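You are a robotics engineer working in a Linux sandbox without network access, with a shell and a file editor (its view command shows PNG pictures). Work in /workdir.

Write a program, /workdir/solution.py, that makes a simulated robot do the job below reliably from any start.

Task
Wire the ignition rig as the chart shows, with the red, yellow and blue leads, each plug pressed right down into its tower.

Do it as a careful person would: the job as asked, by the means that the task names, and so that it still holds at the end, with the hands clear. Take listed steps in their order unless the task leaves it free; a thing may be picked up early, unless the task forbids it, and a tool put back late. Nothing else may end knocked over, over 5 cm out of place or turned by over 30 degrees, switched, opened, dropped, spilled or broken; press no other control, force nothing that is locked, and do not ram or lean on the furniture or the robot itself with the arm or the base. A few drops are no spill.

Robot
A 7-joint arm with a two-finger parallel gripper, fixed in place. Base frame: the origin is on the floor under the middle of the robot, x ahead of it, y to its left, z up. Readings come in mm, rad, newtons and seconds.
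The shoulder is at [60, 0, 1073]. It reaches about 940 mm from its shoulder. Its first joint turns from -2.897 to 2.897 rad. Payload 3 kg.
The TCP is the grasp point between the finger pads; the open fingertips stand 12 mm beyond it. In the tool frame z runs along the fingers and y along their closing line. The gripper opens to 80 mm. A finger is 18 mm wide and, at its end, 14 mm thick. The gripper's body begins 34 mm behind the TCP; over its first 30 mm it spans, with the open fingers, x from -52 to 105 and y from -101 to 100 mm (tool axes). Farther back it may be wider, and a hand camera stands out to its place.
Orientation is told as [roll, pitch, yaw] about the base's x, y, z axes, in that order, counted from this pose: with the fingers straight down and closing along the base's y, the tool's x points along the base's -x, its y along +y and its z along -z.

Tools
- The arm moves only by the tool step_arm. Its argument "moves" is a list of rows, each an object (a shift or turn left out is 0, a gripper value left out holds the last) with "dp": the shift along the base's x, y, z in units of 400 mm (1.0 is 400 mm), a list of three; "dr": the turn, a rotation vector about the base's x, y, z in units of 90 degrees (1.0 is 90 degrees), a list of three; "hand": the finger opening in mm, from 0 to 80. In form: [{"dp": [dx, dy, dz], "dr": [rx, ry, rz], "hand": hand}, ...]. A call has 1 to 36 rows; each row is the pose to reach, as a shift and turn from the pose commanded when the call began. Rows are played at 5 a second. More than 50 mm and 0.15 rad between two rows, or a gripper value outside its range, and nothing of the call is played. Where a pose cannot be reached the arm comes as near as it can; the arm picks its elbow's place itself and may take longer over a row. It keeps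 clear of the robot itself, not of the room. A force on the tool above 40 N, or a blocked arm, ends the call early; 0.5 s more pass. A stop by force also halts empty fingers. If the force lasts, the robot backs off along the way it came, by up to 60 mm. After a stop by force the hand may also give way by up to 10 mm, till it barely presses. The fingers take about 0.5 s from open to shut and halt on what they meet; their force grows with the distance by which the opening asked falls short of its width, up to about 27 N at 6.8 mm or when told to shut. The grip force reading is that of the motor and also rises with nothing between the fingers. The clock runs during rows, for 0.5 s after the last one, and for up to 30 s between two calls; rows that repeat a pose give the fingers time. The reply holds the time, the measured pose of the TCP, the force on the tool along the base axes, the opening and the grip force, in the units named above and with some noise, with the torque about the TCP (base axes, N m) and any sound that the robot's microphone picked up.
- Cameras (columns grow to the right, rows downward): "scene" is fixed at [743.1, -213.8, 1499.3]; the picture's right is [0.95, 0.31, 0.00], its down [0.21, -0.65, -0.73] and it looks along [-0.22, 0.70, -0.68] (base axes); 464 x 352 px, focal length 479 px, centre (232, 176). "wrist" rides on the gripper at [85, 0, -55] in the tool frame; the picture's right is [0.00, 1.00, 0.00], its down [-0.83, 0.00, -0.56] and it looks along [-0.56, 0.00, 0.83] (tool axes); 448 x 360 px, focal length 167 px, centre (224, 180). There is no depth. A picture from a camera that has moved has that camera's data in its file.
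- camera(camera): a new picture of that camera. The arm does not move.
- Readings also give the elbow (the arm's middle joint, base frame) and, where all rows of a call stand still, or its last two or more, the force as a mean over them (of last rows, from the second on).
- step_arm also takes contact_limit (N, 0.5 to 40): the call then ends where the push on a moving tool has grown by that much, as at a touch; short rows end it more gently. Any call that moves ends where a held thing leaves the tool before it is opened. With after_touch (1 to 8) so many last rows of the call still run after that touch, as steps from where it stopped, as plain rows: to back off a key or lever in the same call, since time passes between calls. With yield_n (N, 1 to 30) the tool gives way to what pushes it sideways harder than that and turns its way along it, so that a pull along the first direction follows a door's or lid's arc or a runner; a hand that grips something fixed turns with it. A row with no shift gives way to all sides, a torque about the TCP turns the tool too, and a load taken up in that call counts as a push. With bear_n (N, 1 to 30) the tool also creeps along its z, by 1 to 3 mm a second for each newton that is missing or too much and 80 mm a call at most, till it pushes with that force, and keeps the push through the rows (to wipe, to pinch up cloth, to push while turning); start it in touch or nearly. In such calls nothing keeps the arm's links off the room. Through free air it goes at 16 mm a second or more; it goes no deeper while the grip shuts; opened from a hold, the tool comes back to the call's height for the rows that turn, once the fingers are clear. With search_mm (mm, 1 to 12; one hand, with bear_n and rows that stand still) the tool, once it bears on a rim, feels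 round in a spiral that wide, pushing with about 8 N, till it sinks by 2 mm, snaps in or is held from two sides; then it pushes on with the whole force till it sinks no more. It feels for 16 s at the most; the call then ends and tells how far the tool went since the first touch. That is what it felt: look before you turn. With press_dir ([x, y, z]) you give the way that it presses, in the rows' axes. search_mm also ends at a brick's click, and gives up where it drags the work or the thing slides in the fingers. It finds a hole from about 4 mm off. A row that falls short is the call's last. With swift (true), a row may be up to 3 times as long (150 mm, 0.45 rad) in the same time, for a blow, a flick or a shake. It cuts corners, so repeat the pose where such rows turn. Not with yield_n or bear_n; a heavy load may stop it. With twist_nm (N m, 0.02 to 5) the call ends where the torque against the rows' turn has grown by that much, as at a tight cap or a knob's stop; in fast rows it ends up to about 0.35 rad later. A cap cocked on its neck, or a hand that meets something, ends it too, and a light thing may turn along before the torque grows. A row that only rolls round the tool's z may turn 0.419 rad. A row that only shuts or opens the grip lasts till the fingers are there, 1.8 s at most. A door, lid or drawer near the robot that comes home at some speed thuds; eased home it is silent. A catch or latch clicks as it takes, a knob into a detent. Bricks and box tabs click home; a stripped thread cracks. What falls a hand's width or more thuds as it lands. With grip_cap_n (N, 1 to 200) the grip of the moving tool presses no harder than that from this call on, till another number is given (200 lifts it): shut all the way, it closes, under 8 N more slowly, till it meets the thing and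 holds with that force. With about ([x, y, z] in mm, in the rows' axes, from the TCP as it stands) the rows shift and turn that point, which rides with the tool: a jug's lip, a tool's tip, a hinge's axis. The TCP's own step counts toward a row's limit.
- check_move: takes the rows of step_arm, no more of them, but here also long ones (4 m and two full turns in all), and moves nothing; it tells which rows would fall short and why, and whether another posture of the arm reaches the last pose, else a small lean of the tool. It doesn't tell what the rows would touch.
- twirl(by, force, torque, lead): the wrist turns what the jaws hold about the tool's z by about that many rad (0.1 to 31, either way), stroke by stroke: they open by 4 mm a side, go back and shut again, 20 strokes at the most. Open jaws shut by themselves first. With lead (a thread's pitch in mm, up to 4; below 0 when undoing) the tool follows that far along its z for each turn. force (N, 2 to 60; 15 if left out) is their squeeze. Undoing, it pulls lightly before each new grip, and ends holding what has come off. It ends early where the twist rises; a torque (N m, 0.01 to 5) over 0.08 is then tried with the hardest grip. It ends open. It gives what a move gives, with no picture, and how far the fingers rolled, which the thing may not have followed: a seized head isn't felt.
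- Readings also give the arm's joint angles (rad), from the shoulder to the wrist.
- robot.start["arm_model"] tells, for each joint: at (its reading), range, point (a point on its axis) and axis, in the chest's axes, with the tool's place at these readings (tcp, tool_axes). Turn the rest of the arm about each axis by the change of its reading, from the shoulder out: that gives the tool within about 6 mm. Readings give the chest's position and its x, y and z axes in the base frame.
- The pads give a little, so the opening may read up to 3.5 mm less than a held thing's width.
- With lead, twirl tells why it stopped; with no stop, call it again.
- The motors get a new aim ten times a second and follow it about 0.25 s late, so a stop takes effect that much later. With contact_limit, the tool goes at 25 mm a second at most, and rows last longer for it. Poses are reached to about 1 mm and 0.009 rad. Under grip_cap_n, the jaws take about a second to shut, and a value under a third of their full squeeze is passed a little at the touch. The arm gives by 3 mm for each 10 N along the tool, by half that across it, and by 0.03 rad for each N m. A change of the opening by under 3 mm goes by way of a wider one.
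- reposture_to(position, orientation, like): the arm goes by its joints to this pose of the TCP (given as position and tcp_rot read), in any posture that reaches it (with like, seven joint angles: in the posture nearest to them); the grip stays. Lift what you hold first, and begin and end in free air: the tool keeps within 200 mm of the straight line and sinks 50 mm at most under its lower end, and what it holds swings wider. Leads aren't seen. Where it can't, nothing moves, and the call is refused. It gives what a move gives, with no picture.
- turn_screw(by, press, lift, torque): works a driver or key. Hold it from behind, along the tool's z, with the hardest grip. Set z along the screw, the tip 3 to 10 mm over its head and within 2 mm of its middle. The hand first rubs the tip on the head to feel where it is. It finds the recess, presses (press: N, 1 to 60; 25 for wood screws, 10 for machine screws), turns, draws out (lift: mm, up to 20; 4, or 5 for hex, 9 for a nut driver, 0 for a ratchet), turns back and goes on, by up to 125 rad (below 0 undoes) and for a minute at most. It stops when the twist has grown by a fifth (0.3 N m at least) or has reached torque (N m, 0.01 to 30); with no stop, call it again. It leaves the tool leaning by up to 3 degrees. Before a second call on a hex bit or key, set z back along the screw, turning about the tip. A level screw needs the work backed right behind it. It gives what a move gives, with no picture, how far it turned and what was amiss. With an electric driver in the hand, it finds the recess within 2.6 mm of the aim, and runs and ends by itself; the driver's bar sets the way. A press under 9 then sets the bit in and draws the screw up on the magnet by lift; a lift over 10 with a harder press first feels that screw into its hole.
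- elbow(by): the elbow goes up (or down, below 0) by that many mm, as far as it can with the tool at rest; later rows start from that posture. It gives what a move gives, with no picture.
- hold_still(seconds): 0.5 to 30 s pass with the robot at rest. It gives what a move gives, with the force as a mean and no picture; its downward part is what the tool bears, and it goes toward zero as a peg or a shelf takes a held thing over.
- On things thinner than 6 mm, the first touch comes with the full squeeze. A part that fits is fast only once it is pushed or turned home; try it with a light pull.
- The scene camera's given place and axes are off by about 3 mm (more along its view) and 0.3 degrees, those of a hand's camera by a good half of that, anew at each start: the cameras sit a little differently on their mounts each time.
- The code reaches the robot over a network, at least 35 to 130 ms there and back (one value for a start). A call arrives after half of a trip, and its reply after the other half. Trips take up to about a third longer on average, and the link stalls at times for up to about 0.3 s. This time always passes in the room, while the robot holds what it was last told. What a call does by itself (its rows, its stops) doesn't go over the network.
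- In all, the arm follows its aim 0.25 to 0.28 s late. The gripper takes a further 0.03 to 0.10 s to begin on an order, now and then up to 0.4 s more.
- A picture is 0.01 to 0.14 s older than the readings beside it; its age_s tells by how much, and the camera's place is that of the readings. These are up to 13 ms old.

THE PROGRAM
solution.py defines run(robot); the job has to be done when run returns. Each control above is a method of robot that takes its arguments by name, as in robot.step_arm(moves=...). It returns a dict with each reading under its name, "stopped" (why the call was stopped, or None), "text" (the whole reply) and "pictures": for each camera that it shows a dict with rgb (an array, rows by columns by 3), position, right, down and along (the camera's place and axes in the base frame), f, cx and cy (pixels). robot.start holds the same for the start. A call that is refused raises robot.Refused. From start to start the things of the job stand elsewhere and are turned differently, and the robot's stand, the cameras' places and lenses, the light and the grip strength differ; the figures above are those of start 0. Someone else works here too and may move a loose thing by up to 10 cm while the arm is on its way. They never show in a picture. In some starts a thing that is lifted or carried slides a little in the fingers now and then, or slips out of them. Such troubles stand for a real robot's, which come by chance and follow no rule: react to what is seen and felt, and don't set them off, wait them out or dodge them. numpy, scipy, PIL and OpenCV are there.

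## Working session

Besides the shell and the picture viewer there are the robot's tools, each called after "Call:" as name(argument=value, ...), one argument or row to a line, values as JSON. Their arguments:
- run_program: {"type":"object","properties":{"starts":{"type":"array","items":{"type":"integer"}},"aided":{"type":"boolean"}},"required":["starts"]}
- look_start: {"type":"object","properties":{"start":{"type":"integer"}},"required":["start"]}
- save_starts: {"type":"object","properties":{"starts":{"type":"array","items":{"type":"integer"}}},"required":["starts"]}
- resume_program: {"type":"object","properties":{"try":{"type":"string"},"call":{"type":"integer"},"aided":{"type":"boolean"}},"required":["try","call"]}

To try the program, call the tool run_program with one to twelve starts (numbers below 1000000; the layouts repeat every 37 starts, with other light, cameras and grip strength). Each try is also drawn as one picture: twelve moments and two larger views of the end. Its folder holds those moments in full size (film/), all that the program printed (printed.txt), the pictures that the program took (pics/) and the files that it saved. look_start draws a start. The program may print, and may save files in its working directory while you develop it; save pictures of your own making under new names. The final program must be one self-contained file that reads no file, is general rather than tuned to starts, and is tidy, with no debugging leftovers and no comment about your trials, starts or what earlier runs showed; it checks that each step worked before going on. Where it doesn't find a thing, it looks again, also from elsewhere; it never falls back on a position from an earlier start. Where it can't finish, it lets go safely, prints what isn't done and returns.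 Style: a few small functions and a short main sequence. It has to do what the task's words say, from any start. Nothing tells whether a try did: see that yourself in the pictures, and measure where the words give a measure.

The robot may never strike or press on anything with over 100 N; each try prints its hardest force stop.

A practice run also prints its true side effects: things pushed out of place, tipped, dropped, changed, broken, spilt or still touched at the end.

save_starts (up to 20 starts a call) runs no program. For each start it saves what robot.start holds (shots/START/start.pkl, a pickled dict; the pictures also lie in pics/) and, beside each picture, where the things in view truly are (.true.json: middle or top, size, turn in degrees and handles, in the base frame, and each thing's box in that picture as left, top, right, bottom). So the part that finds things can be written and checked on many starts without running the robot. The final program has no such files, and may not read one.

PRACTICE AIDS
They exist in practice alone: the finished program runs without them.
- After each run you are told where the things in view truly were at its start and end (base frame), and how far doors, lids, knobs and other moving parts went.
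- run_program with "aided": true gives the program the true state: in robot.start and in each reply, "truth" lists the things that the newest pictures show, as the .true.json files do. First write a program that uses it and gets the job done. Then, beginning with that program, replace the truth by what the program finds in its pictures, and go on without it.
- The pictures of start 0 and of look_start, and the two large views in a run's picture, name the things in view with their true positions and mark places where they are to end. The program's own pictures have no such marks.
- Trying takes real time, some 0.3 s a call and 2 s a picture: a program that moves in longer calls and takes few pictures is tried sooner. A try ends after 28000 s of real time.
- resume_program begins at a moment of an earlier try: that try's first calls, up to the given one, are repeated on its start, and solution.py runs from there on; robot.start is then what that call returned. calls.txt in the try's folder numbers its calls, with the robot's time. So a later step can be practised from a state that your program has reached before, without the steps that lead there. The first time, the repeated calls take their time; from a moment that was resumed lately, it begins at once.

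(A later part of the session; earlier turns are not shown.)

```bash
cd /workdir; cat src/e_world.py src/f_plan.py
```

```text
# ---------------------------------------------------------------- the workplace

CAMERA = np.array([85., 0, -55])
WORK_AREA = (-490, -300), (490, 175)


def finger_points(opening):
    finger = np.vstack([grid([-9, 0, 9], opening / 2 + np.array([0, 7, 14 + max(0, -4 - z) * .4]), [z])
                        for z in (12, 4, -4, -13, -22)])
    return np.vstack([finger, finger * (1, -1, 1)])


# Points on the hand and the wrist (tool frame), with some room to spare.
HAND_POINTS = np.vstack([grid([-23, -8, 8, 23], np.linspace(-102, 102, 18), [-31]),
                         grid([-30, 30], np.linspace(-105, 105, 15), [-46, -62, -78, -95]),
                         grid([-40, -56], [-20, 0, 20], [-38, -62, -86]),
                         grid([55, 80, 95, 110], [-16, 16], [-84]), grid([78, 94, 110], [-16, 0, 16], [-46, -62]),
                         grid([-30, 45], [-92], [-105, -145]),
                         *[ring(60, 12, z) for z in (-125, -180, -240)]])

# A plug in a tower; it is final once it is right down and its cable is out of the way.
Seated = namedtuple('Seated', 'colour plug final')


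class World:
    """What is known of the rig, the chart and the leads."""

    def __init__(self, rig):
        self.rig, self.chart, self.gains = rig, None, None
        self.leads = {colour: np.zeros((0, 3)) for colour in COLOURS}
        self.seated, self.parked = {}, []
        self.failed_picks = deque(maxlen=8)
        self.chance = np.random.default_rng(0)

    def during(self, job):
        """The same world with the job's plug in the hand."""
        world = copy.copy(self)
        world.seated = {name: seated for name, seated in self.seated.items() if name != job.source}
        world.parked = [plug for plug in self.parked if span(plug[:3, 3], job.plug[:3, 3]) > 10]
        return world

    def local(self, points):
        return apply(np.linalg.inv(self.rig), points)

    def socket(self, holder, outlet=0):
        """The pose of a plug pressed into a tower or a block, its outlet turned so in the rig's frame."""
        return self.rig @ pose(HOLDERS[holder], turn('z', outlet))

    def outlet(self, plug):
        return bearing(plug[:3, 0] @ self.rig[:3, :3])

    def is_stuck_in(self, plug):
        """Whether the plug's pin is in a tower or in a holder block."""
        return self.clearance(apply(plug, (0, 0, -7))) < -1.5

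    def solids(self):
        """The rig's solids, and those of the plugs that stand in it with the stiff ends of their cables."""
        plugs = [(*self.local(apply(plug, (x, 0, 0)))[:2], r, r, r, self.local(apply(plug, (x, 0, top)))[2])
                 for plug in [seated.plug for seated in self.seated.values()] + self.parked
                 for x, r, top in ((0, 8, BOOT_LENGTH), (12, 5, OUTLET_HEIGHT + 5), (21, 3, OUTLET_HEIGHT + 3))]
        return np.vstack([SOLIDS, np.reshape(plugs, (-1, 6))]).astype(np.float32)

    def clearance(self, points):
        """Distance from points to the nearest rigid thing."""
        local = self.local(points).astype(np.float32)
        least = local[..., 2] - BENCH
        for solid in self.solids():
            least = np.minimum(least, solid_gap(local, solid))
        if self.chart is not None:
            beyond = abs(apply(np.linalg.inv(self.chart), points) - (0, 148, -100)) - (210, 150, 100)
            least = np.minimum(least, np.linalg.norm(np.maximum(beyond, 0), axis=-1) - 8)
        return least

    def room(self, tools, points):
        """The least clearance of these points of the tool, for each pose."""
        return self.clearance(apply(tools, points)).min(-1)

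    def free_for_hand(self, tools, spare):
        """Whether the open hand keeps that far from everything, leads included."""
        return ((self.room(tools, np.vstack([HAND_POINTS, finger_points(80)])) > spare)
                & ~np.any(crowding(tools, 80, self.lead_points(), spare - 8), 0))

    def lead_points(self, but=None):
        return np.vstack([points for colour, points in self.leads.items() if colour != but])

    def trace_leads(self, views, target, reach, witnesses=3):
        """Renews the leads' points within reach of the target; gives them with their depths, by colour."""
        middle = self.local(target)[:2]
        low, high = np.maximum(middle - reach, WORK_AREA[0]), np.minimum(middle + reach, WORK_AREA[1])
        points = grid(np.arange(low[0], high[0], 3.5), np.arange(low[1], high[1], 3.5), np.arange(BENCH + 3, 100, 3.5))
        carved = carve(views, apply(self.rig, points).astype(np.float32), witnesses)
        for colour, (points, depths) in carved.items():
            free = self.clearance(points) > 1
            carved[colour] = points[free], depths[free]
            elsewhere = abs(self.local(self.leads[colour])[:, :2] - middle).max(1) > reach
            self.leads[colour] = np.vstack([self.leads[colour][elsewhere], points[free & (depths > .5)]])
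        return carved


def crowding(tools, opening, points, spare=0):
    """How many of the points lie in the way of the fingers, and of the hand, coming in along the tool's z."""
    stride = len(points) // 1200 + 1
    x, y, z = np.moveaxis(apply(np.linalg.inv(tools).astype(np.float32), points[::stride].astype(np.float32)), -1, 0)
    y, z = abs(y) - spare, z - spare
    fingers = (abs(x) < 10 + spare) & (y < opening / 2 + 15) & (z < 13) & (z > -34)
    hand = ((abs(x) < 22 + spare) & (y < 101) & (z < -33)) | ((abs(x - 27) < 80 + spare) & (y < 18) & (z < -42))
    return stride * fingers.sum(-1), stride * hand.sum(-1)


def way_over(world, start, goal):
    """Corners of a way for the empty hand, over whatever stands between two poses."""
    low = min(start[2, 3], goal[2, 3])
    for height in np.arange(low, max(low, world.rig[2, 3] + 150) + 30, 30):
        corners = at_height(start, height), at_height(goal, height)
        if world.free_for_hand(np.array(between(*corners, 20)), 20).all():
            break
    return [*corners, goal]


def travel(arm, world, goal, hand=80):
    up, over, _ = way_over(world, arm.aim, goal)
    if not (arm.move(up) and arm.move(over, over, goal, goal, goal, hand=hand)):
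        raise Trouble('the hand met something on its way')


def withdraw(arm, world):
    """Takes the open hand high up before the rig, and unwinds the arm there if it has drifted."""
    place = apply(world.rig, (0, -130, 240))
    travel(arm, world, within_reach(pose(place, turn('z', bearing(place - SHOULDER) + 30) @ DOWN)))
    note('joints', np.round(arm.reading['joint angles'], 1))  #DBG
    if abs(arm.reading['joint angles'][2]) > .5:
        arm.unwind()
        note('unwound', np.round(arm.reading['joint angles'], 1))  #DBG


def viewpoints(world, target, count, nearest, lowest, slant=30):
    """Tool poses from which the hand camera sees the target from well spread directions."""
    yaw, lean, distance = grid(np.arange(-96, 193, 24), [0, 15, 30], nearest + np.arange(0, 180, 20)).T
    axes = turn('z', bearing(target - SHOULDER)) @ turn('y', -lean) @ turn('z', yaw) @ DOWN
    sight = axes @ turn('y', -slant)[:, 2]
    tools = pose(target - sight * distance[:, None] - axes @ CAMERA, axes)
    usable = (strain(tools) < .6) & (world.local(tools[:, :3, 3])[:, 2] > lowest) & world.free_for_hand(tools, 22)
    blocked = world.clearance(target - sight[:, None] * np.arange(25, 150, 8)[:, None]).min(1) < 8
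    merit = np.where(usable, -.2 * distance - .3 * lean - 60 * blocked - .03 * abs(yaw - 30), -np.inf)
    chosen, apart = [], np.full(len(tools), 55.)
    while len(chosen) < count and np.isfinite(merit).any():
        best = (merit + apart).argmax()
        chosen.append(tools[best])
        apart = np.minimum(apart, np.degrees(np.arccos(np.minimum(sight @ sight[best], 1))))
        merit[apart < 8] = -np.inf
    return chosen


def look_at(arm, world, target, *arguments):
    """Pictures of the target from its viewpoints, visited in one sweep of the wrist."""
    tools = sorted(viewpoints(world, target, *arguments), key=wrist_yaw)
    if tools and abs(wrist_yaw(tools[-1]) - wrist_yaw(arm.aim)) < abs(wrist_yaw(tools[0]) - wrist_yaw(arm.aim)):
        tools.reverse()
    pictures = []
    for tool in tools:
        travel(arm, world, tool)
        pictures.append(arm.picture())
    return pictures


def find_rig(arm):
    """Finds the rig, the chart and roughly the leads, and calibrates the hand camera on the sockets."""
    scene = arm.robot.camera(camera='scene')['pictures']['scene']
    guess, likeness = rig_roughly(scene)
    world = World(rig_frames(guess))
    pictures = []
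    for x in sorted((-170, 170), key=lambda x: np.linalg.norm(apply(world.rig, (x, 0, 0)) - arm.aim[:3, 3])):
        pictures += look_at(arm, world, apply(world.rig, (x, -20, BOARD)), 1, 330, 170, 22)
    guess = rig_closer(pictures + [scene], guess)
    world.rig = rig_frames(guess)
    world.chart = chart_frames(world.rig, find_chart(pictures + [scene], world.rig))
    close = look_at(arm, world, world.rig[:3, 3], 4, 135, 55, 18)
    guess, arm.camera_shift, contrast = rig_exactly(close, guess)
    note('rig', guess.round(1), arm.camera_shift.round(1), round(likeness, 2), round(contrast, 2))  #DBG
    world.rig = rig_frames(guess)
    world.gains = white_balance(pictures + close, world.rig)
    views = [View(shifted(p, arm.camera_shift), world.rig, world.gains) for p in pictures + close]
    world.trace_leads(views, world.rig[:3, 3], 500, 2)
    return world


def survey(arm, world, target, count, nearest, lowest):
    return [View(p, world.rig, world.gains) for p in look_at(arm, world, target, count, nearest, lowest)]


# ---------------------------------------------------------------- choosing a grip

PICK_OPENING, RELEASE_OPENING = 27, 23
APPROACH = 45


def good_grips(first_spin):
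    """Tool poses (plug frame) that hold the boot well and keep off the outlet, and what speaks against each."""
    height, spin, lean, back = grid([5, 7, 9, 12, 17, 22, 26], first_spin + np.arange(0, 360, 15),
                                    np.arange(-60, 106, 15), [0, 4, 7, 9]).T
    grips = lift(height) @ pose(axes=turn('z', spin) @ turn('y', lean) @ DOWN) @ lift(-back)
    x, _, z = apply(np.linalg.inv(grips), grid([0], [0], np.arange(BOOT_LENGTH))).T
    held = ((abs(x) < 9) & (abs(z - 1) < 10)).sum(0)
    outlet = np.vstack([ring(r, 12, s) for s, r in ((9, 6), (13, 6), (17, 6), (23, 4), (30, 4))])
    x, y, z = apply(np.linalg.inv(grips), outlet[:, ::-1] + (0, 0, OUTLET_HEIGHT)).T
    pinched = ((abs(x) < 10) & (abs(y) > 8) & (z < 13)).any(0)
    beside = ((abs(x) < 12) & (abs(y) > 6.5) & (z < 15)).any(0)
    cost = (.25 * (20 - held) + (lean / 45) ** 2 + 1.5 * beside + .035 * back ** 2 + .06 * abs(height - 20)
            + .5 * (1 - np.cos(np.radians(spin))) + 2 * (z.min(0) < -24))
    usable = (held >= 13) & ~pinched
    return grips[usable], cost[usable]


def shortfall(room, wanted, least):
    """A cost that rises from 0 at the wanted room to 4 at the least that will do."""
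    return np.where(room < least, np.inf, 4 * np.clip((wanted - room) / (wanted - least), 0, 1) ** 2)


def pose_costs(world, tools, opening, cables, weight):
    """What speaks against poses of the tool: too little room, or cables in the way."""
    fingers, hand = crowding(tools, opening, cables)
    return (shortfall(world.room(tools, finger_points(opening)), 4, .3) + weight * (fingers + .4 * hand)
            + shortfall(world.room(tools, HAND_POINTS), 10, 2))


def reach_costs(tools):
    lean = np.degrees(np.arccos(np.clip(-tools[..., 2, 2], -1, 1)))
    return shortfall(-strain(tools), 0, -1) + (lean / 50) ** 2


def alike(tools, other):
    """Whether poses lie within 25 mm and 25 degrees of another."""
    return ((np.linalg.norm(tools[..., :3, 3] - other[:3, 3], axis=-1) < 25)
            & ((tools[..., :3, :3] * other[:3, :3]).sum((-1, -2)) > 1 + 2 * np.cos(np.radians(25))))


def picks(world, plug):
    """Ways to pick up a plug: grips, the tool's poses and their costs."""
    lying = abs(plug[2, 2]) < .7
    grips, cost = good_grips((bearing(plug[2]) + 7.5) % 15 - 7.5 if lying else 0)
    index, roll = grid(np.arange(len(grips)), [0] if world.is_stuck_in(plug) else [0, -10, 10]).T
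    grips, cost = grips[index.astype(int)], cost[index.astype(int)]
    tools = plug @ grips @ pose(axes=turn('x', roll))
    cost += .3 * abs(roll) + reach_costs(tools) + sum(8 * alike(tools, failed) for failed in world.failed_picks)
    cables = apply(np.linalg.inv(plug), world.lead_points())
    own = np.linalg.norm(cables - np.clip(cables, 0, (0, 0, BOOT_LENGTH)), axis=1) < 13
    own |= np.linalg.norm(cables - (14, 0, OUTLET_HEIGHT), axis=1) < 9
    cables = apply(plug, cables[~own & (np.linalg.norm(cables, axis=1) < 180)])
    usable = np.isfinite(cost) & (tools[:, 2, 2] < -.45)
    cost[usable] += pose_costs(world, tools[usable], PICK_OPENING, cables, .4)
    usable &= np.isfinite(cost)
    return grips[usable], tools[usable], cost[usable]


# ---------------------------------------------------------------- choosing what to do

# A plug that is to go from the board, a block or a tower (source) to a holder. The cable runs towards
# end (rig frame); with hang, the lead is first lifted till it hangs, and its other plug is landed there.
Job = namedtuple('Job', 'surcharge colour plug source holder end hang')
Plan = namedtuple('Plan', 'cost job grip pick socket')


def cable_gap(world, tower, outlets):
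    """How near a cable that leaves a tower in these directions comes to the towers still empty."""
    free = [HOLDERS[name] - HOLDERS[tower] for name in TOWERS if name != tower and name not in world.seated]
    cable = (turn('z', outlets) @ (1, 0, 0))[..., None, None, :] * np.arange(15, 80, 5)[:, None, None]
    return span(cable, np.reshape(free, (-1, 3))).min((-1, -2), initial=np.inf)


def hindrance(world, colour, tower, outlets):
    """How much such a cable will be in the way of the plugs still to come; it is not to cross the row."""
    gap = cable_gap(world, tower, outlets)
    for name, other in world.seated.items():
        if name != tower and other.colour == colour and other.final:
            gap = np.where((wrap(outlets) * world.outlet(other.plug) < 0) & np.isfinite(gap), 0, gap)
    return 4 * shortfall(gap, 31, 19)


def tower_costs(world, job, outlets, turns):
    """The cable should leave sideways, on the side where it lies, and not be twisted on the way.

    At an outer tower a hindering cable can be put right afterwards.
    """
    start, goal = world.local(middle_of(job.plug)), HOLDERS[job.holder]
    side = 1 if job.end[1] > -25 else -1
    far = job.end + (0, 60 * side, 0)
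    wanted = 90 * side + np.clip(wrap(bearing(far - goal) - 90 * side), -25, 25)
    cost = (wrap(outlets - wanted) / 55) ** 2 + hindrance(world, job.colour, job.holder, outlets)
    if not job.source and 'distributor' not in job.holder:
        cost = np.minimum(cost, 9)
    lead = world.local(np.vstack([world.leads[job.colour], apply(job.plug, (20, 0, OUTLET_HEIGHT))]))
    near = bearing(lead[np.linalg.norm(lead - start, axis=1) < 70].mean(0) - start)
    bend = wrap(outlets - turns - near) + wrap(near - bearing(far - start))
    swing = wrap(bearing(far - goal) - bearing(far - start))
    return cost + (np.maximum(abs(bend + turns - swing) - 90, 0) / 80) ** 2


def block_costs(world, job, outlets, turns):
    """The lead should keep its shape, turning as a whole about its other end."""
    if job.hang is not None:
        return (wrap(outlets - job.hang) / 30) ** 2
    swing = wrap(bearing(job.end - HOLDERS[job.holder]) - bearing(job.end - world.local(middle_of(job.plug))))
    return ((turns - swing) / 45) ** 2


def plans(world, job):
    """Distinct ways to do a job, about the best first."""
    world = world.during(job)
    grips, tools, pick_costs = picks(world, job.plug)
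    if not len(grips):
        return
    outlets = np.arange(0, 360, 10.)
    sockets = world.socket(job.holder, outlets)
    places = (sockets @ grips[:, None]).reshape(-1, 4, 4)
    turns = wrist_yaw(places).reshape(len(grips), -1) - wrist_yaw(tools)[:, None]
    cost = pick_costs[:, None] + (tower_costs if job.holder in TOWERS else block_costs)(world, job, outlets, turns)
    cost += shortfall(world.room(sockets, grid([12, 20, 28], [0], [OUTLET_HEIGHT])), 9, 4)
    cost = job.surcharge + cost.ravel() + reach_costs(places)
    order = np.argsort(cost)[:np.isfinite(cost).sum()]
    cables = world.lead_points(but=job.colour)
    cables = cables[(np.linalg.norm(cables - sockets[0, :3, 3], axis=1) < 180) & (cables[:, 2] > sockets[0, 2, 3] - 30)]
    given = []
    for part in np.split(order, range(1500, len(order), 1500))[:8]:
        total = cost[part] + pose_costs(world, lift(6) @ places[part], RELEASE_OPENING, cables, .04)
        total += shortfall(world.room(places[part], HAND_POINTS), 6, 0)
        total += 2 * (world.room(places[part], finger_points(16)) < .5)
        for k in np.argsort(total)[:np.isfinite(total).sum()]:
            i, j = divmod(part[k], len(outlets))
            if not any(alike(tools[i], pick) and alike(places[part[k]], place) for pick, place in given):
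                given.append((tools[i], places[part[k]]))
                yield Plan(total[k], job, grips[i], tools[i], sockets[j])


def free_spot(world, colour, near, reach=0):
    """A place on the board (rig frame) with little around it, not much farther than reach from the given one."""
    spots = grid(np.arange(-290, 291, 15), np.arange(-150, -70, 15), [BOARD + 15])
    others = world.local(world.lead_points(but=colour))
    things = np.vstack([others[others[:, 2] < -40], *BLOCKS.values(), grid(np.arange(-160, 161, 20), [-60], [BOARD])])
    room = cdist(spots[:, :2], things[:, :2]).min(1) + world.chance.uniform(0, 15, len(spots))
    return spots[(np.minimum(room, 90) - (.35 + .01 * reach) * np.maximum(span(spots, near) - reach, 0)).argmax()]


def usable_blocks(world, colour, towers):
    """The free blocks from which a lead reaches both its towers, and what speaks against each."""
    others = world.local(world.lead_points(but=colour))
    for block in BLOCKS:
        reach = max(span(HOLDERS[block], HOLDERS[tower]) for tower in towers)
        if reach < 280 and (np.linalg.norm(others - HOLDERS[block] - (0, 0, 15), axis=1) < 20).sum() < 15:
            yield block, (max(reach - 215, 0) / 30) ** 2 + 2 * (abs(HOLDERS[block][0]) < 100)


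def parking_jobs(world, job, towers):
    """Ways to stand a plug in a block while the lead's other plug stays where it is."""
    start = world.local(middle_of(job.plug))
    for block, cost in usable_blocks(world, job.colour, towers):
        goal = HOLDERS[block]
        swing = wrap(bearing(job.end - goal) - bearing(job.end - start))
        cost += ((span(goal, job.end) - span(start, job.end)) / 50) ** 2 + (swing / 70) ** 2 + (span(start, goal) / 120) ** 2
        if 45 < span(goal, job.end) < 270 and cost < 15:
            yield job._replace(surcharge=job.surcharge + cost, holder=block)


def hanging_jobs(world, job, towers):
    """Ways to lift a lead by one plug, land the other on free board, and stand the first in a block."""
    bend = world.outlet(job.plug) - bearing(job.end - world.local(middle_of(job.plug)))
    for block, cost in usable_blocks(world, job.colour, towers):
        goal = HOLDERS[block]
        spot = free_spot(world, job.colour, (np.sign(goal[0]) * 240, -115, 0) + world.chance.uniform(-30, 30, 3))
        outlet = bearing(spot - goal) + bend + world.chance.uniform(-60, 60)
        cost += abs(spot[0] - np.mean([TOWERS[tower] for tower in towers])) / 40
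        yield job._replace(surcharge=job.surcharge + cost, holder=block, end=spot, hang=outlet)


def jobs(world, colour, towers, loose, patience):
    """What could be done next for a lead.

    A loose plug topples when the other is lifted, so one of them is first parked in a block. A plug that
    lies too flat for the crowded distributor is stood upright in the lead's outer tower on its way there.
    """
    inner, outer = sorted(towers, key=lambda tower: 'distributor' not in tower)
    ends = [(None, plug) for plug in loose] + [(t, world.seated[t].plug) for t in towers if t in world.seated]
    for source, plug in ends:
        held_in, other = next((end for end in ends if end[1] is not plug), (None, None))
        lead = np.vstack([world.leads[colour], plug[:3, 3]])
        end = lead[span(plug[:3, 3], lead).argmax()] if other is None else apply(other, (80 * bool(held_in), 0, 0))
        job = Job(0, colour, plug, source, inner, world.local(end), None)
        stuck = bool(source) or world.is_stuck_in(plug)
        if held_in:
            if not source or not world.seated[source].final:
                yield job._replace(holder=outer if held_in == inner else inner)
            if held_in == outer and not stuck:
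                yield from parking_jobs(world, job._replace(surcharge=4), towers)
        elif other is not None and world.is_stuck_in(other):
            if source != inner or not world.seated[source].final:
                yield job
            if not source:
                yield job._replace(surcharge=8, holder=outer)
        else:
            yield from hanging_jobs(world, job._replace(surcharge=patience + 10 * (source == inner)), towers)
            if not stuck:
                yield from parking_jobs(world, job, towers)
                yield job._replace(surcharge=20, holder=outer)
            if source != inner and not (stuck and not source):
                yield job._replace(surcharge=16)


def straight_pieces(points, end):
    """Where a lead's points run in a thin line: middle, direction and the length of lead from there to its end."""
    points = np.vstack([end, points[::len(points) // 1500 + 1]])
    gaps = cdist(points, points)
    lengths = dijkstra(np.where(gaps < 8, gaps, 3 * gaps - 16), indices=0)
    for k in range(0, len(points), len(points) // 200 + 1):
        piece = points[gaps[k] < 15]
        if len(piece) > 7:
            spread, axes = np.linalg.eigh(np.cov(piece.T))
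            if spread[2] > 35 and spread[1] < .3 * spread[2]:
                yield piece.mean(0), axes[:, 2], lengths[k]


def cable_picks(world, colour, end):
    """Poses of the tool that take hold of a lead's cable not far from one end, the best first."""
    cables, options = world.lead_points(), []
    lean, yaw, back = grid([-30, -15, 0, 15, 30], [0, 180], [0, 5, 9.5, 11]).T
    for middle, along, length in straight_pieces(world.leads[colour], end):
        tools = pose(middle, turn('z', bearing(along) + yaw) @ turn('y', lean) @ DOWN) @ lift(-back)
        others = cables[np.linalg.norm(np.cross(cables - middle, along), axis=1) > 7]
        cost = (pose_costs(world, tools, RELEASE_OPENING, others, .2) + reach_costs(tools) + .1 * back
                + abs(length - 55) / 12 + 6 * (tools[:, :3, 2] @ along) ** 2
                + sum(8 * alike(tools, failed) for failed in world.failed_picks))
        if np.isfinite(cost.min()) and 30 < length < 260:
            options.append((cost.min() + world.chance.uniform(0, 3), tools[cost.argmin()]))
    return [tool for _, tool in sorted(options, key=lambda option: option[0])]
```

```bash
cd /workdir; cat src/g_act.py src/h_main.py src/x_debug.py; cat sm.sh lg.sh
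```

```text
# ---------------------------------------------------------------- handling a plug

HANGING_HEIGHT, LANDING_HEIGHT = 360, 150


def load_points(grip):
    """Points on the fingers and on the plug that they hold (tool frame)."""
    return np.vstack([finger_points(16), apply(np.linalg.inv(grip), PLUG_POINTS)])


def is_clear(world, load, corners):
    poses = np.array([tool for ends in zip(corners, corners[1:]) for tool in between(*ends, 10)])
    return world.room(poses, HAND_POINTS).min() > 12 and world.room(poses, load).min() > 8


def raised(world, load, tools, lowest):
    """The poses, raised until the hand can carry its load between them."""
    for height in lowest + np.arange(0, 250, 10):
        corners = [at_height(tool, height) for tool in tools]
        if is_clear(world, load, corners):
            break
    return corners


def lowered(world, load, tool):
    """The pose, lowered until the hand or its load nearly touches."""
    tools = lift(-np.arange(0, 400, 2)) @ tool
    return tools[max(np.argmax(world.room(tools, np.vstack([HAND_POINTS, load])) < 3) - 1, 0)]


def carry_way(world, plan):
    """Corners of the way from the pick to above the holder; a tower is come at from the cable's side."""
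    place, job = plan.socket @ plan.grip, plan.job
    start, lowest = world.local(plan.pick[:3, 3]), place[2, 3] + PIN_LENGTH + 12
    if job.hang is not None:
        x, y, _ = world.local(np.vstack([world.leads[job.colour], plan.pick[:3, 3]])).mean(0)
        airy = [within_reach(pose(apply(world.rig, point), tool[:3, :3])) for point, tool in (
            ((x, np.clip(y, -130, start[1]), HANGING_HEIGHT), plan.pick),
            ((*job.end[:2], HANGING_HEIGHT), place), ((*job.end[:2], LANDING_HEIGHT), place))]
        return [lift(50) @ plan.pick, *airy, lift(100) @ place, at_height(place, lowest)]
    lane = world.rig[:3, 1] * np.sign(world.outlet(plan.socket)) * np.clip(abs(start[1]), 25, 50)
    corners = [plan.pick, pose(lane) @ place, place] if job.holder in TOWERS else [plan.pick, place]
    return raised(world, load_points(plan.grip), corners, max(lowest, plan.pick[2, 3] + 22))


def reachable(arm, world, plan):
    way = carry_way(world.during(plan.job), plan)
    return (is_clear(world.during(plan.job), load_points(plan.grip), way)
            and arm.reaches(*way_over(world, arm.aim, plan.pick @ lift(-APPROACH)), plan.pick, *way, plan.socket @ plan.grip))


def let_go(arm, opening=PICK_OPENING):
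    arm.set_fingers(opening)
    arm.move(arm.aim @ lift(-APPROACH), step=8)


def holds_boot(arm):
    return 13 < arm.reading['gripper_width'] < 18


def approach(arm, world, pick, opening):
    world.failed_picks.append(pick)
    travel(arm, world, pick @ lift(-APPROACH), opening)
    if not arm.is_at(pick @ lift(-APPROACH)):
        raise Trouble('the arm fell short of the lead')


def grasp(arm, pick):
    """Goes on from the approach to the pick and shuts the fingers."""
    arm.move(pick @ lift(-25), step=10, contact_limit=8)
    arm.move(pick, step=5, contact_limit=8)
    if not arm.is_at(pick):
        note('touch', (np.linalg.inv(pick) @ arm.tool)[:3, 3].round(1))  #DBG
        let_go(arm)
        raise Trouble('the fingers met something beside the lead')
    arm.set_fingers(0)
    note('shut', arm.reading['gripper_width'], (np.linalg.inv(pick) @ arm.tool)[:3, 3].round(1))  #DBG


def pick_up(arm, world, plan):
    """Grips the plug and lifts it a little; gives the tool's pose in the plug's frame."""
    job = plan.job
    approach(arm, world, plan.pick, PICK_OPENING)
    pixels = Silhouettes([View(arm.picture(), world.rig, world.gains)], job.colour, middle_of(job.plug))
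    note('pre', job.colour, job.plug, round(pixels.agreement(job.plug), 2))  #DBG
    if pixels.agreement(job.plug) < .65:
        raise Trouble('the plug is not where it was seen')
    grasp(arm, plan.pick)
    grip = plan.grip @ pose((np.linalg.inv(plan.pick) @ arm.tool)[:3, 3] * (1, 0, 1))
    if holds_boot(arm):
        lifted = arm.move(lift(22) @ arm.aim, step=4, contact_limit=28 if world.is_stuck_in(job.plug) else 10)
        world.seated, world.parked = world.during(job).seated, world.during(job).parked
        arm.has_heard('pop')
        if lifted and holds_boot(arm):
            return grip
    let_go(arm)
    raise Trouble('the plug did not come with the fingers')


def lay_down(arm, world, plan):
    """Puts the held plug on a free place of the board nearby, upright if the hand has room for that."""
    load, spot = load_points(plan.grip), free_spot(world, plan.job.colour, world.local(arm.tool[:3, 3]))
    low = min((lowered(world, load, pose(apply(world.rig, spot + (0, 0, 150)), tool[:3, :3])) for tool in (arm.aim, plan.pick)),
              key=lambda tool: middle_of(tool @ np.linalg.inv(plan.grip))[2] - 30 * (tool @ np.linalg.inv(plan.grip))[2, 2])
    if holds_boot(arm):
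        arm.move(*raised(world, load, [arm.aim, low], arm.aim[2, 3]), low, step=15, contact_limit=8)
    let_go(arm)


def is_in_hole(arm):
    """Whether the held plug meets a wall to both sides."""
    middle = arm.aim
    free = [arm.move(middle @ pose((0, side, 0)), step=1.5, contact_limit=4) for side in (4.5, -4.5)]
    note('wiggle', free)  #DBG
    arm.move(middle, step=3)
    return not any(free)


def insert(arm, socket, grip):
    """Feels the held plug into a holder and presses; gives how far it then stands above its seat."""
    above = lift(PIN_LENGTH + 8) @ socket
    tip = apply(np.linalg.inv(grip), (0, 0, -PIN_LENGTH))
    arm.move(above @ grip, step=8, contact_limit=8)
    start = pose(apply(above @ grip, tip) - apply(arm.tool, tip)) @ arm.aim
    arm.picture()  #DBG
    keep('hand', dict(plug=arm.tool @ np.linalg.inv(grip), tool=arm.tool, opening=arm.reading['gripper_width']))  #DBG
    note('hold', _D['colour'], arm.tool @ np.linalg.inv(grip), arm.reading['gripper_width'])  #DBG
    arm.has_heard('snap')

    def state(what):  #DBG
        note(what, (np.linalg.inv(socket) @ arm.tool @ np.linalg.inv(grip))[:3, 3].round(1), np.round(arm.reading['wrist_force']))  #DBG

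    arm.move(start, lift(-PIN_LENGTH - 10) @ start, step=3, contact_limit=5)
    state('touch')  #DBG
    arm.play([arm.aim] * 6, bear_n=22, search_mm=6, press_dir=[0, 0, -1])
    state('search')  #DBG
    return apply(arm.tool, tip)[2] + PIN_LENGTH - socket[2, 3]


def press_down(arm, world, tower):
    """Presses on a tower's plug with the shut fingers, and notes whether it stands right down."""
    top = world.socket(tower)[:3, 3] + (0, 0, BOOT_LENGTH + 12)
    tools = pose(top, turn('z', bearing(top - SHOULDER) + np.arange(-60, 151, 15)) @ DOWN)
    tool = tools[np.argmax(np.minimum(world.room(tools, HAND_POINTS), 30) - reach_costs(tools)
                           - .02 * abs(wrist_yaw(tools) - wrist_yaw(arm.aim)))]
    travel(arm, world, lift(30) @ tool, 0)
    touched = not arm.move(lift(-5) @ tool, step=3, contact_limit=6)
    if touched:
        arm.play([arm.aim] * 10, bear_n=24, press_dir=[0, 0, -1])
    height = arm.tool[2, 3] - top[2]
    note('thumb', tower, touched, round(height, 1), np.round(arm.reading['wrist_force']))  #DBG
    arm.move(lift(50) @ tool, step=10)
    if not touched:
        del world.seated[tower]
    elif abs(height) > 2:
        world.seated[tower] = world.seated[tower]._replace(final=False)


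def transfer(arm, world, plan):
    """Takes a plug to its holder and presses it in."""
    job = plan.job
    _D['colour'] = job.colour  #DBG
    grip = pick_up(arm, world, plan)
    carried = arm.move(*carry_way(world, plan), step=15, contact_limit=8) and holds_boot(arm)
    height = insert(arm, plan.socket, grip) if carried else np.inf
    snapped = carried and arm.has_heard('snap')
    if not snapped and (height > PIN_LENGTH - 4 or not is_in_hole(arm)):
        lay_down(arm, world, plan)
        raise Trouble('the plug did not go in' if carried else 'the lead caught on something or slipped out')
    let_go(arm, RELEASE_OPENING)
    world.failed_picks.pop()
    world.leads[job.colour] = np.linspace(apply(plan.socket, (30, 0, OUTLET_HEIGHT)), apply(world.rig, job.end), 100)
    if job.holder in TOWERS:
        tidy = np.isfinite(hindrance(world, job.colour, job.holder, world.outlet(plan.socket)))
        world.seated[job.holder] = Seated(job.colour, plan.socket, bool(tidy))
        if not snapped:
            press_down(arm, world, job.holder)


def clearing_way(world, colour, pick, loose_end, other_end):
    """Corners of a way that lays a cable's loose end (base frame) on free board, pointing away from its other end."""
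    spot = free_spot(world, colour, world.local(other_end), 190)
    place = apply(world.rig, spot + (0, 0, 30))
    away = world.rig[:3, 0] * np.sign(world.rig[:3, 0] @ (place - other_end))
    swing = wrap(bearing(away) - bearing(loose_end - pick[:3, 3])) + world.chance.uniform(-50, 50)
    yaw = wrist_yaw(pick) + swing - bearing(place - SHOULDER) - 45
    goal = pose(place, turn('z', np.clip(yaw, -125, 125) + bearing(place - SHOULDER) + 45) @ DOWN)
    dangle = min(span(pick[:3, 3], loose_end, 3), 100)
    load = np.vstack([finger_points(6), ring(dangle / 2, 8, dangle), (0, 0, dangle + 20)])
    return [*raised(world, load, [pick, goal], pick[2, 3] + 30), goal]


def pull_clear(arm, world, colour, loose_end, other_end):
    """Takes the cable near an end that can't be gripped and lays it on free board; false if it finds no way."""
    world.trace_leads(survey(arm, world, loose_end, 5, 190, -30), loose_end, 150)
    for pick in cable_picks(world, colour, loose_end)[:10]:
        way = clearing_way(world, colour, pick, loose_end, other_end)
        if arm.reaches(*way_over(world, arm.aim, pick @ lift(-APPROACH)), pick, *way):
            note('clear', colour, 'end', world.local(loose_end).round(), 'way', [world.local(t[:3, 3]).round() for t in (pick, *way[1:])], 'turn', round(wrist_yaw(way[-1]) - wrist_yaw(pick)))  #DBG
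            approach(arm, world, pick, RELEASE_OPENING)
            grasp(arm, pick)
            if 1 < arm.reading['gripper_width'] < 10:
                if not arm.move(*way, step=15, contact_limit=12):
                    arm.move(lowered(world, finger_points(PICK_OPENING), arm.aim), step=15, contact_limit=4)
                world.leads[colour] = np.linspace(arm.tool[:3, 3], other_end, 100)
            let_go(arm)
            return True
    return False


# ---------------------------------------------------------------- the job

WIRING = {'red': ('distributor centre', 'coil'),
          'yellow': ('distributor 1', 'tester 1'),
          'blue': ('distributor 2', 'tester 2')}
STEPS_IN_A_ROW, STEPS_PER_LEAD = 15, 30


def farthest(points, start):
    return points[span(start, points).argmax()]


def places_to_look(world, colour):
    """The middle of where the lead was last seen, its two ends, and then all over the board."""
    for part in range(3):
        lead = world.local(world.leads[colour])
        if len(lead):
            middle = np.percentile(lead, (10, 90), axis=0).mean(0)
            yield (middle, farthest(lead, middle), farthest(lead, farthest(lead, middle)))[part][:2], 210 if part else 260
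    yield from ((place, 260) for place in ((-250, 0), (0, -130), (250, 0), (0, 80)))


def locate(arm, world, colour, towers):
    """The loose plugs of a lead and the views that show them; notes plugs found standing in its towers."""
    wanted = sum(tower not in world.seated for tower in towers)
    plugs, views, world.parked = [], [], []
    for look, (place, distance) in enumerate(places_to_look(world, colour)):
        target = apply(world.rig, (*place + world.chance.uniform(-20, 20, 2), BOARD + 20))
        views += (seen := survey(arm, world, target, 4, distance, 100))
        points, depths = world.trace_leads(seen, target, 250)[colour]
        new = (world.clearance(points) > 6) & np.all([span(points, middle_of(p), 3) > 22 for p in plugs], 0)
        plugs += find_plugs(seen, colour, points[new], depths[new], wanted - len(plugs))
        if len(plugs) == wanted or (look >= 2 and len(world.leads[colour]) > 150):
            break
    for tower in towers:
        for plug in [p for p in plugs if span(p[:3, 3], world.socket(tower)[:3, 3], 3) < 9 and p[2, 2] > .9]:
            world.seated[tower] = Seated(colour, plug, False)
            plugs = [p for p in plugs if p is not plug]
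    world.parked = [plug for plug in plugs if world.is_stuck_in(plug) and plug[2, 2] > .9]
    return plugs, views


def carry_out(arm, world, best, views):
    """Measures the plug of a plan from near by and does its job; false if the arm finds no way."""
    job = best.job
    target = middle_of(job.plug)
    nearest = sorted(views, key=lambda view: span(view.picture['position'], target, 3))[:4]
    pixels = Silhouettes(nearest + survey(arm, world, target, 3, 150, -60), job.colour, target)
    plug = fit_plug(pixels, [job.plug])
    note('close', job.colour, plug, pixels.overlaps(plug).round(2))  #DBG
    if pixels.agreement(plug) < .8:
        raise Trouble('the plug is not where it was seen')
    for plan in islice(plans(world, job._replace(plug=plug)), 20):
        if plan.cost < best.cost + 15 and reachable(arm, world, plan):
            note('plan', describe(world, plan))  #DBG
            transfer(arm, world, plan)
            return True
    return False


def free_an_end(arm, world, colour, towers, loose):
    """Moves one of a lead's ends that are not yet in a holder to free board; false if there is no way."""
    held = [middle_of(world.seated[tower].plug) for tower in towers if tower in world.seated]
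    ends = [middle_of(plug) for plug in sorted(loose, key=lambda plug: world.is_stuck_in(plug) + world.chance.random())]
    while len(ends + held) < 2 and len(world.leads[colour]):
        ends.insert(0, farthest(world.leads[colour], (ends + held + [world.rig[:3, 3]])[0]))
    return len(held) < 2 == len(ends + held) and pull_clear(arm, world, colour, *ends, *held)


def advance(arm, world, colour, step):
    """Does the most promising job for a lead; the longer it has taken, the more variously it is tried."""
    towers = WIRING[colour]
    loose, views = locate(arm, world, colour, towers)
    keep('state', dict(world=world.__dict__, loose=loose, colour=colour))  #DBG
    patience, last_resort = (28, 42) + world.chance.uniform(0, 2 * step, 2)
    options = [plan for job in jobs(world, colour, towers, loose, patience) for plan in islice(plans(world, job), 1)]
    note('options', [plan.job.holder.replace('distributor ', 'd').replace('tester ', 't').replace('block ', 'b') + ('H' if plan.job.hang else '') + f':{plan.cost:.0f}' for plan in sorted(options, key=lambda p: p.cost)[:5]], round(last_resort), len(loose))  #DBG
    for plan in sorted(options + [None], key=lambda plan: plan.cost if plan else last_resort):
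        if carry_out(arm, world, plan, views) if plan else free_an_end(arm, world, colour, towers, loose):
            return
    raise Trouble(f'the {colour} lead can not be taken')


def inspect(arm, world):
    """Looks how the seated plugs stand, and presses on those that may have come up."""
    views = survey(arm, world, world.rig[:3, 3], 4, 200, 90)
    world.trace_leads(views, world.rig[:3, 3], 170)
    popped = arm.has_heard('pop')
    for tower, (colour, plug, final) in list(world.seated.items()):
        pixels = Silhouettes(views, colour, middle_of(plug))
        seen = fit_plug(pixels, [plug])
        note('inspect', colour, seen, round(pixels.agreement(seen), 2), (middle_of(seen) - middle_of(plug)).round(1))  #DBG
        in_place = pixels.agreement(seen) > .8 and span(middle_of(seen), middle_of(plug), 3) < 3.5
        if in_place:
            final = final and cable_gap(world, tower, world.outlet(seen)) > 17
            world.seated[tower] = Seated(colour, world.socket(tower, world.outlet(seen)), final)
        if popped or not in_place:
            press_down(arm, world, tower)


def open_towers(world, towers):
    return [tower for tower in towers if tower not in world.seated or not world.seated[tower].final]


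def wire(arm, world):
    """Works on the leads in turn, the distributor's centre first, till all plugs are in or it is no use."""
    steps = dict.fromkeys(WIRING, 0)
    for _ in range(STEPS_PER_LEAD * len(WIRING) + 10):
        try:
            withdraw(arm, world)
            if world.seated:
                inspect(arm, world)
            left = [c for c in WIRING if open_towers(world, WIRING[c]) and steps[c] < STEPS_PER_LEAD]
            if not left:
                return
            if _D['clock'] > 2400:  #DBG
                return  #DBG
            colour = min(left, key=lambda c: steps[c] // STEPS_IN_A_ROW)
            steps[colour] += 1
            advance(arm, world, colour, steps[colour] - 1)
        except Trouble as trouble:
            note('TROUBLE', trouble)  #DBG


def run(robot):
    robot = watched(robot)  #DBG
    arm = Arm(robot)
    world = find_rig(arm)
    wire(arm, world)
    withdraw(arm, world)
    for tower in open_towers(world, TOWERS):
        print(f'Not done: the plug for {tower} is not seated.')
    finish(world)  #DBG


import pickle, time, copy
_D = dict(truth=[], n=0, log=[], kept=[], clock=0, t0=time.time())
np.set_printoptions(suppress=True, linewidth=200)


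def _cmp(colour, plug):
    T = [t for t in _D['truth'] if t['name'] == colour + ' plug']
    c = apply(plug, (4.5, 0, 10))
    tilt = round(np.degrees(np.arccos(np.clip(plug[2, 2], -1, 1))))
    if not T:
        return f"at {apply(np.linalg.inv(_D['rig']), c).round()} tilt {tilt}"
    t = min(T, key=lambda t: np.linalg.norm(c - t['centre']))
    return f"at {apply(np.linalg.inv(_D['rig']), c).round()} out {bearing(plug[:3, 0] @ _D['rig'][:3, :3]):.0f} axis {bearing(plug[:3, 2] @ _D['rig'][:3, :3]):.0f} err {(c - t['centre']).round(1)} yaw{wrap(bearing(plug[:3, 0]) - t['yaw']):+.0f} tilt {tilt}/{t['tilt']}"


def note(*a):
    a = list(a)
    if a[0] == 'rig':
        _D['rig'] = rig_frames(a[1])
    if len(a) > 2 and isinstance(a[2], np.ndarray) and a[2].shape == (4, 4):
        a[2] = _cmp(a[1], a[2])
    with open('log.txt', 'a') as f:
        print(_D['n'], *a, file=f)


def keep(kind, data):
    if 'world' in data:
        data['world'] = dict(data['world'], seated={k: tuple(v) for k, v in data['world']['seated'].items()})
    with open('kept.pkl', 'ab') as f:
        pickle.dump((kind, _D['n'], data, _D['truth']), f)


def describe(world, plan):
    g = plan.grip
    lean = lambda t: round(np.degrees(np.arccos(np.clip(-t[2, 2], -1, 1))))
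    return (f"{plan.job.colour} {plan.job.source}->{plan.job.holder} end {plan.job.end[:2].round()}{' HANG' if plan.job.hang else ''} cost {plan.cost:.1f} from {world.local(middle_of(plan.job.plug)).round()} tcp {g[:3, 3].round()} spin {bearing(g[:3, 1]) - 90:.0f} "
            f"lean {lean(g)} picklean {lean(plan.pick)} outlet {wrap(bearing(plan.socket[:3, 0]) - bearing(world.rig[:3, 0])):.0f} "
            f"turn {wrist_yaw(plan.socket @ g) - wrist_yaw(plan.pick):.0f}")


def finish(world):
    print('seated', len(world.seated), 'clock', _D['clock'], 'calls', _D['n'], 'real', round(time.time() - _D['t0']))


def watched(robot):
    class Watched:
        start = robot.start
        Refused = robot.Refused

        def __getattr__(self, name):
            def call(**k):
                _D['n'] += 1
                r = getattr(robot, name)(**k)
                if name == 'camera':
                    _D['truth'] = r.get('truth', [])
                _D['clock'] = r.get('clock', _D['clock'])
                if name == 'step_arm' and (r['stopped'] or 'heard' in r['text'] or 'short' in r['text']):
                    note('   !', str(r['stopped']).split('; the commanded')[0].replace('the force on the tool changed by as much as was asked', 'limit')[8:], [l for l in r['text'].splitlines() if 'heard' in l or 'short' in l], np.round(r['wrist_force']))
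                return r
            return call
    return Watched()
#!/bin/bash
# very compact view: plans, troubles, clears
for s in "${@:2}"; do ./lg.sh $1 $s | awk '/===/ || /TROUBLE/ || / plan / || / clear / || /thumb.*False/ || /!.*(reach|left|passed)/ || / touch / || /wiggle.*True/' | sed -e 's/ tcp \[[^]]*\]//' -e 's/None//' -e 's/block /b/' -e 's/ end \[[^]]*\]//' -e 's/TROUBLE the /!! /' -e 's/picklean/pl/' -e 's/outlet/o/' -e 's/ plan//' -e 's/out of reach, approached as far as the arm can: row [0-9]* (row [0-9]*://' -e 's/(1 is at the shoulder)//' -e 's/yellow/Y/; s/red/R/; s/blue/B/; s/cost //; s/from //' | cut -c1-120; done
#!/bin/bash
# compact view of a run's log
for s in "${@:2}"; do echo "=== $s"; grep -v -e ' cand ' -e ' pre ' -e ' joints ' -e ' unwound' -e ' inspect' -e ' touch \[.*\] \[' -e ' check ' runs/$1_start$s/log.txt | sed -e 's/ \[[01]\.[0-9 .na]*\]$//' -e 's/it sank and bears again, or is held from two sides/sank/' -e 's/  */ /g' -e 's/\. / /g' -e 's/\.\]/]/g' -e 's/distributor /d/g' -e 's/tester /t/g' | grep -v '! in row [0-9]*: limit \[\]' | cut -c1-190; done
```

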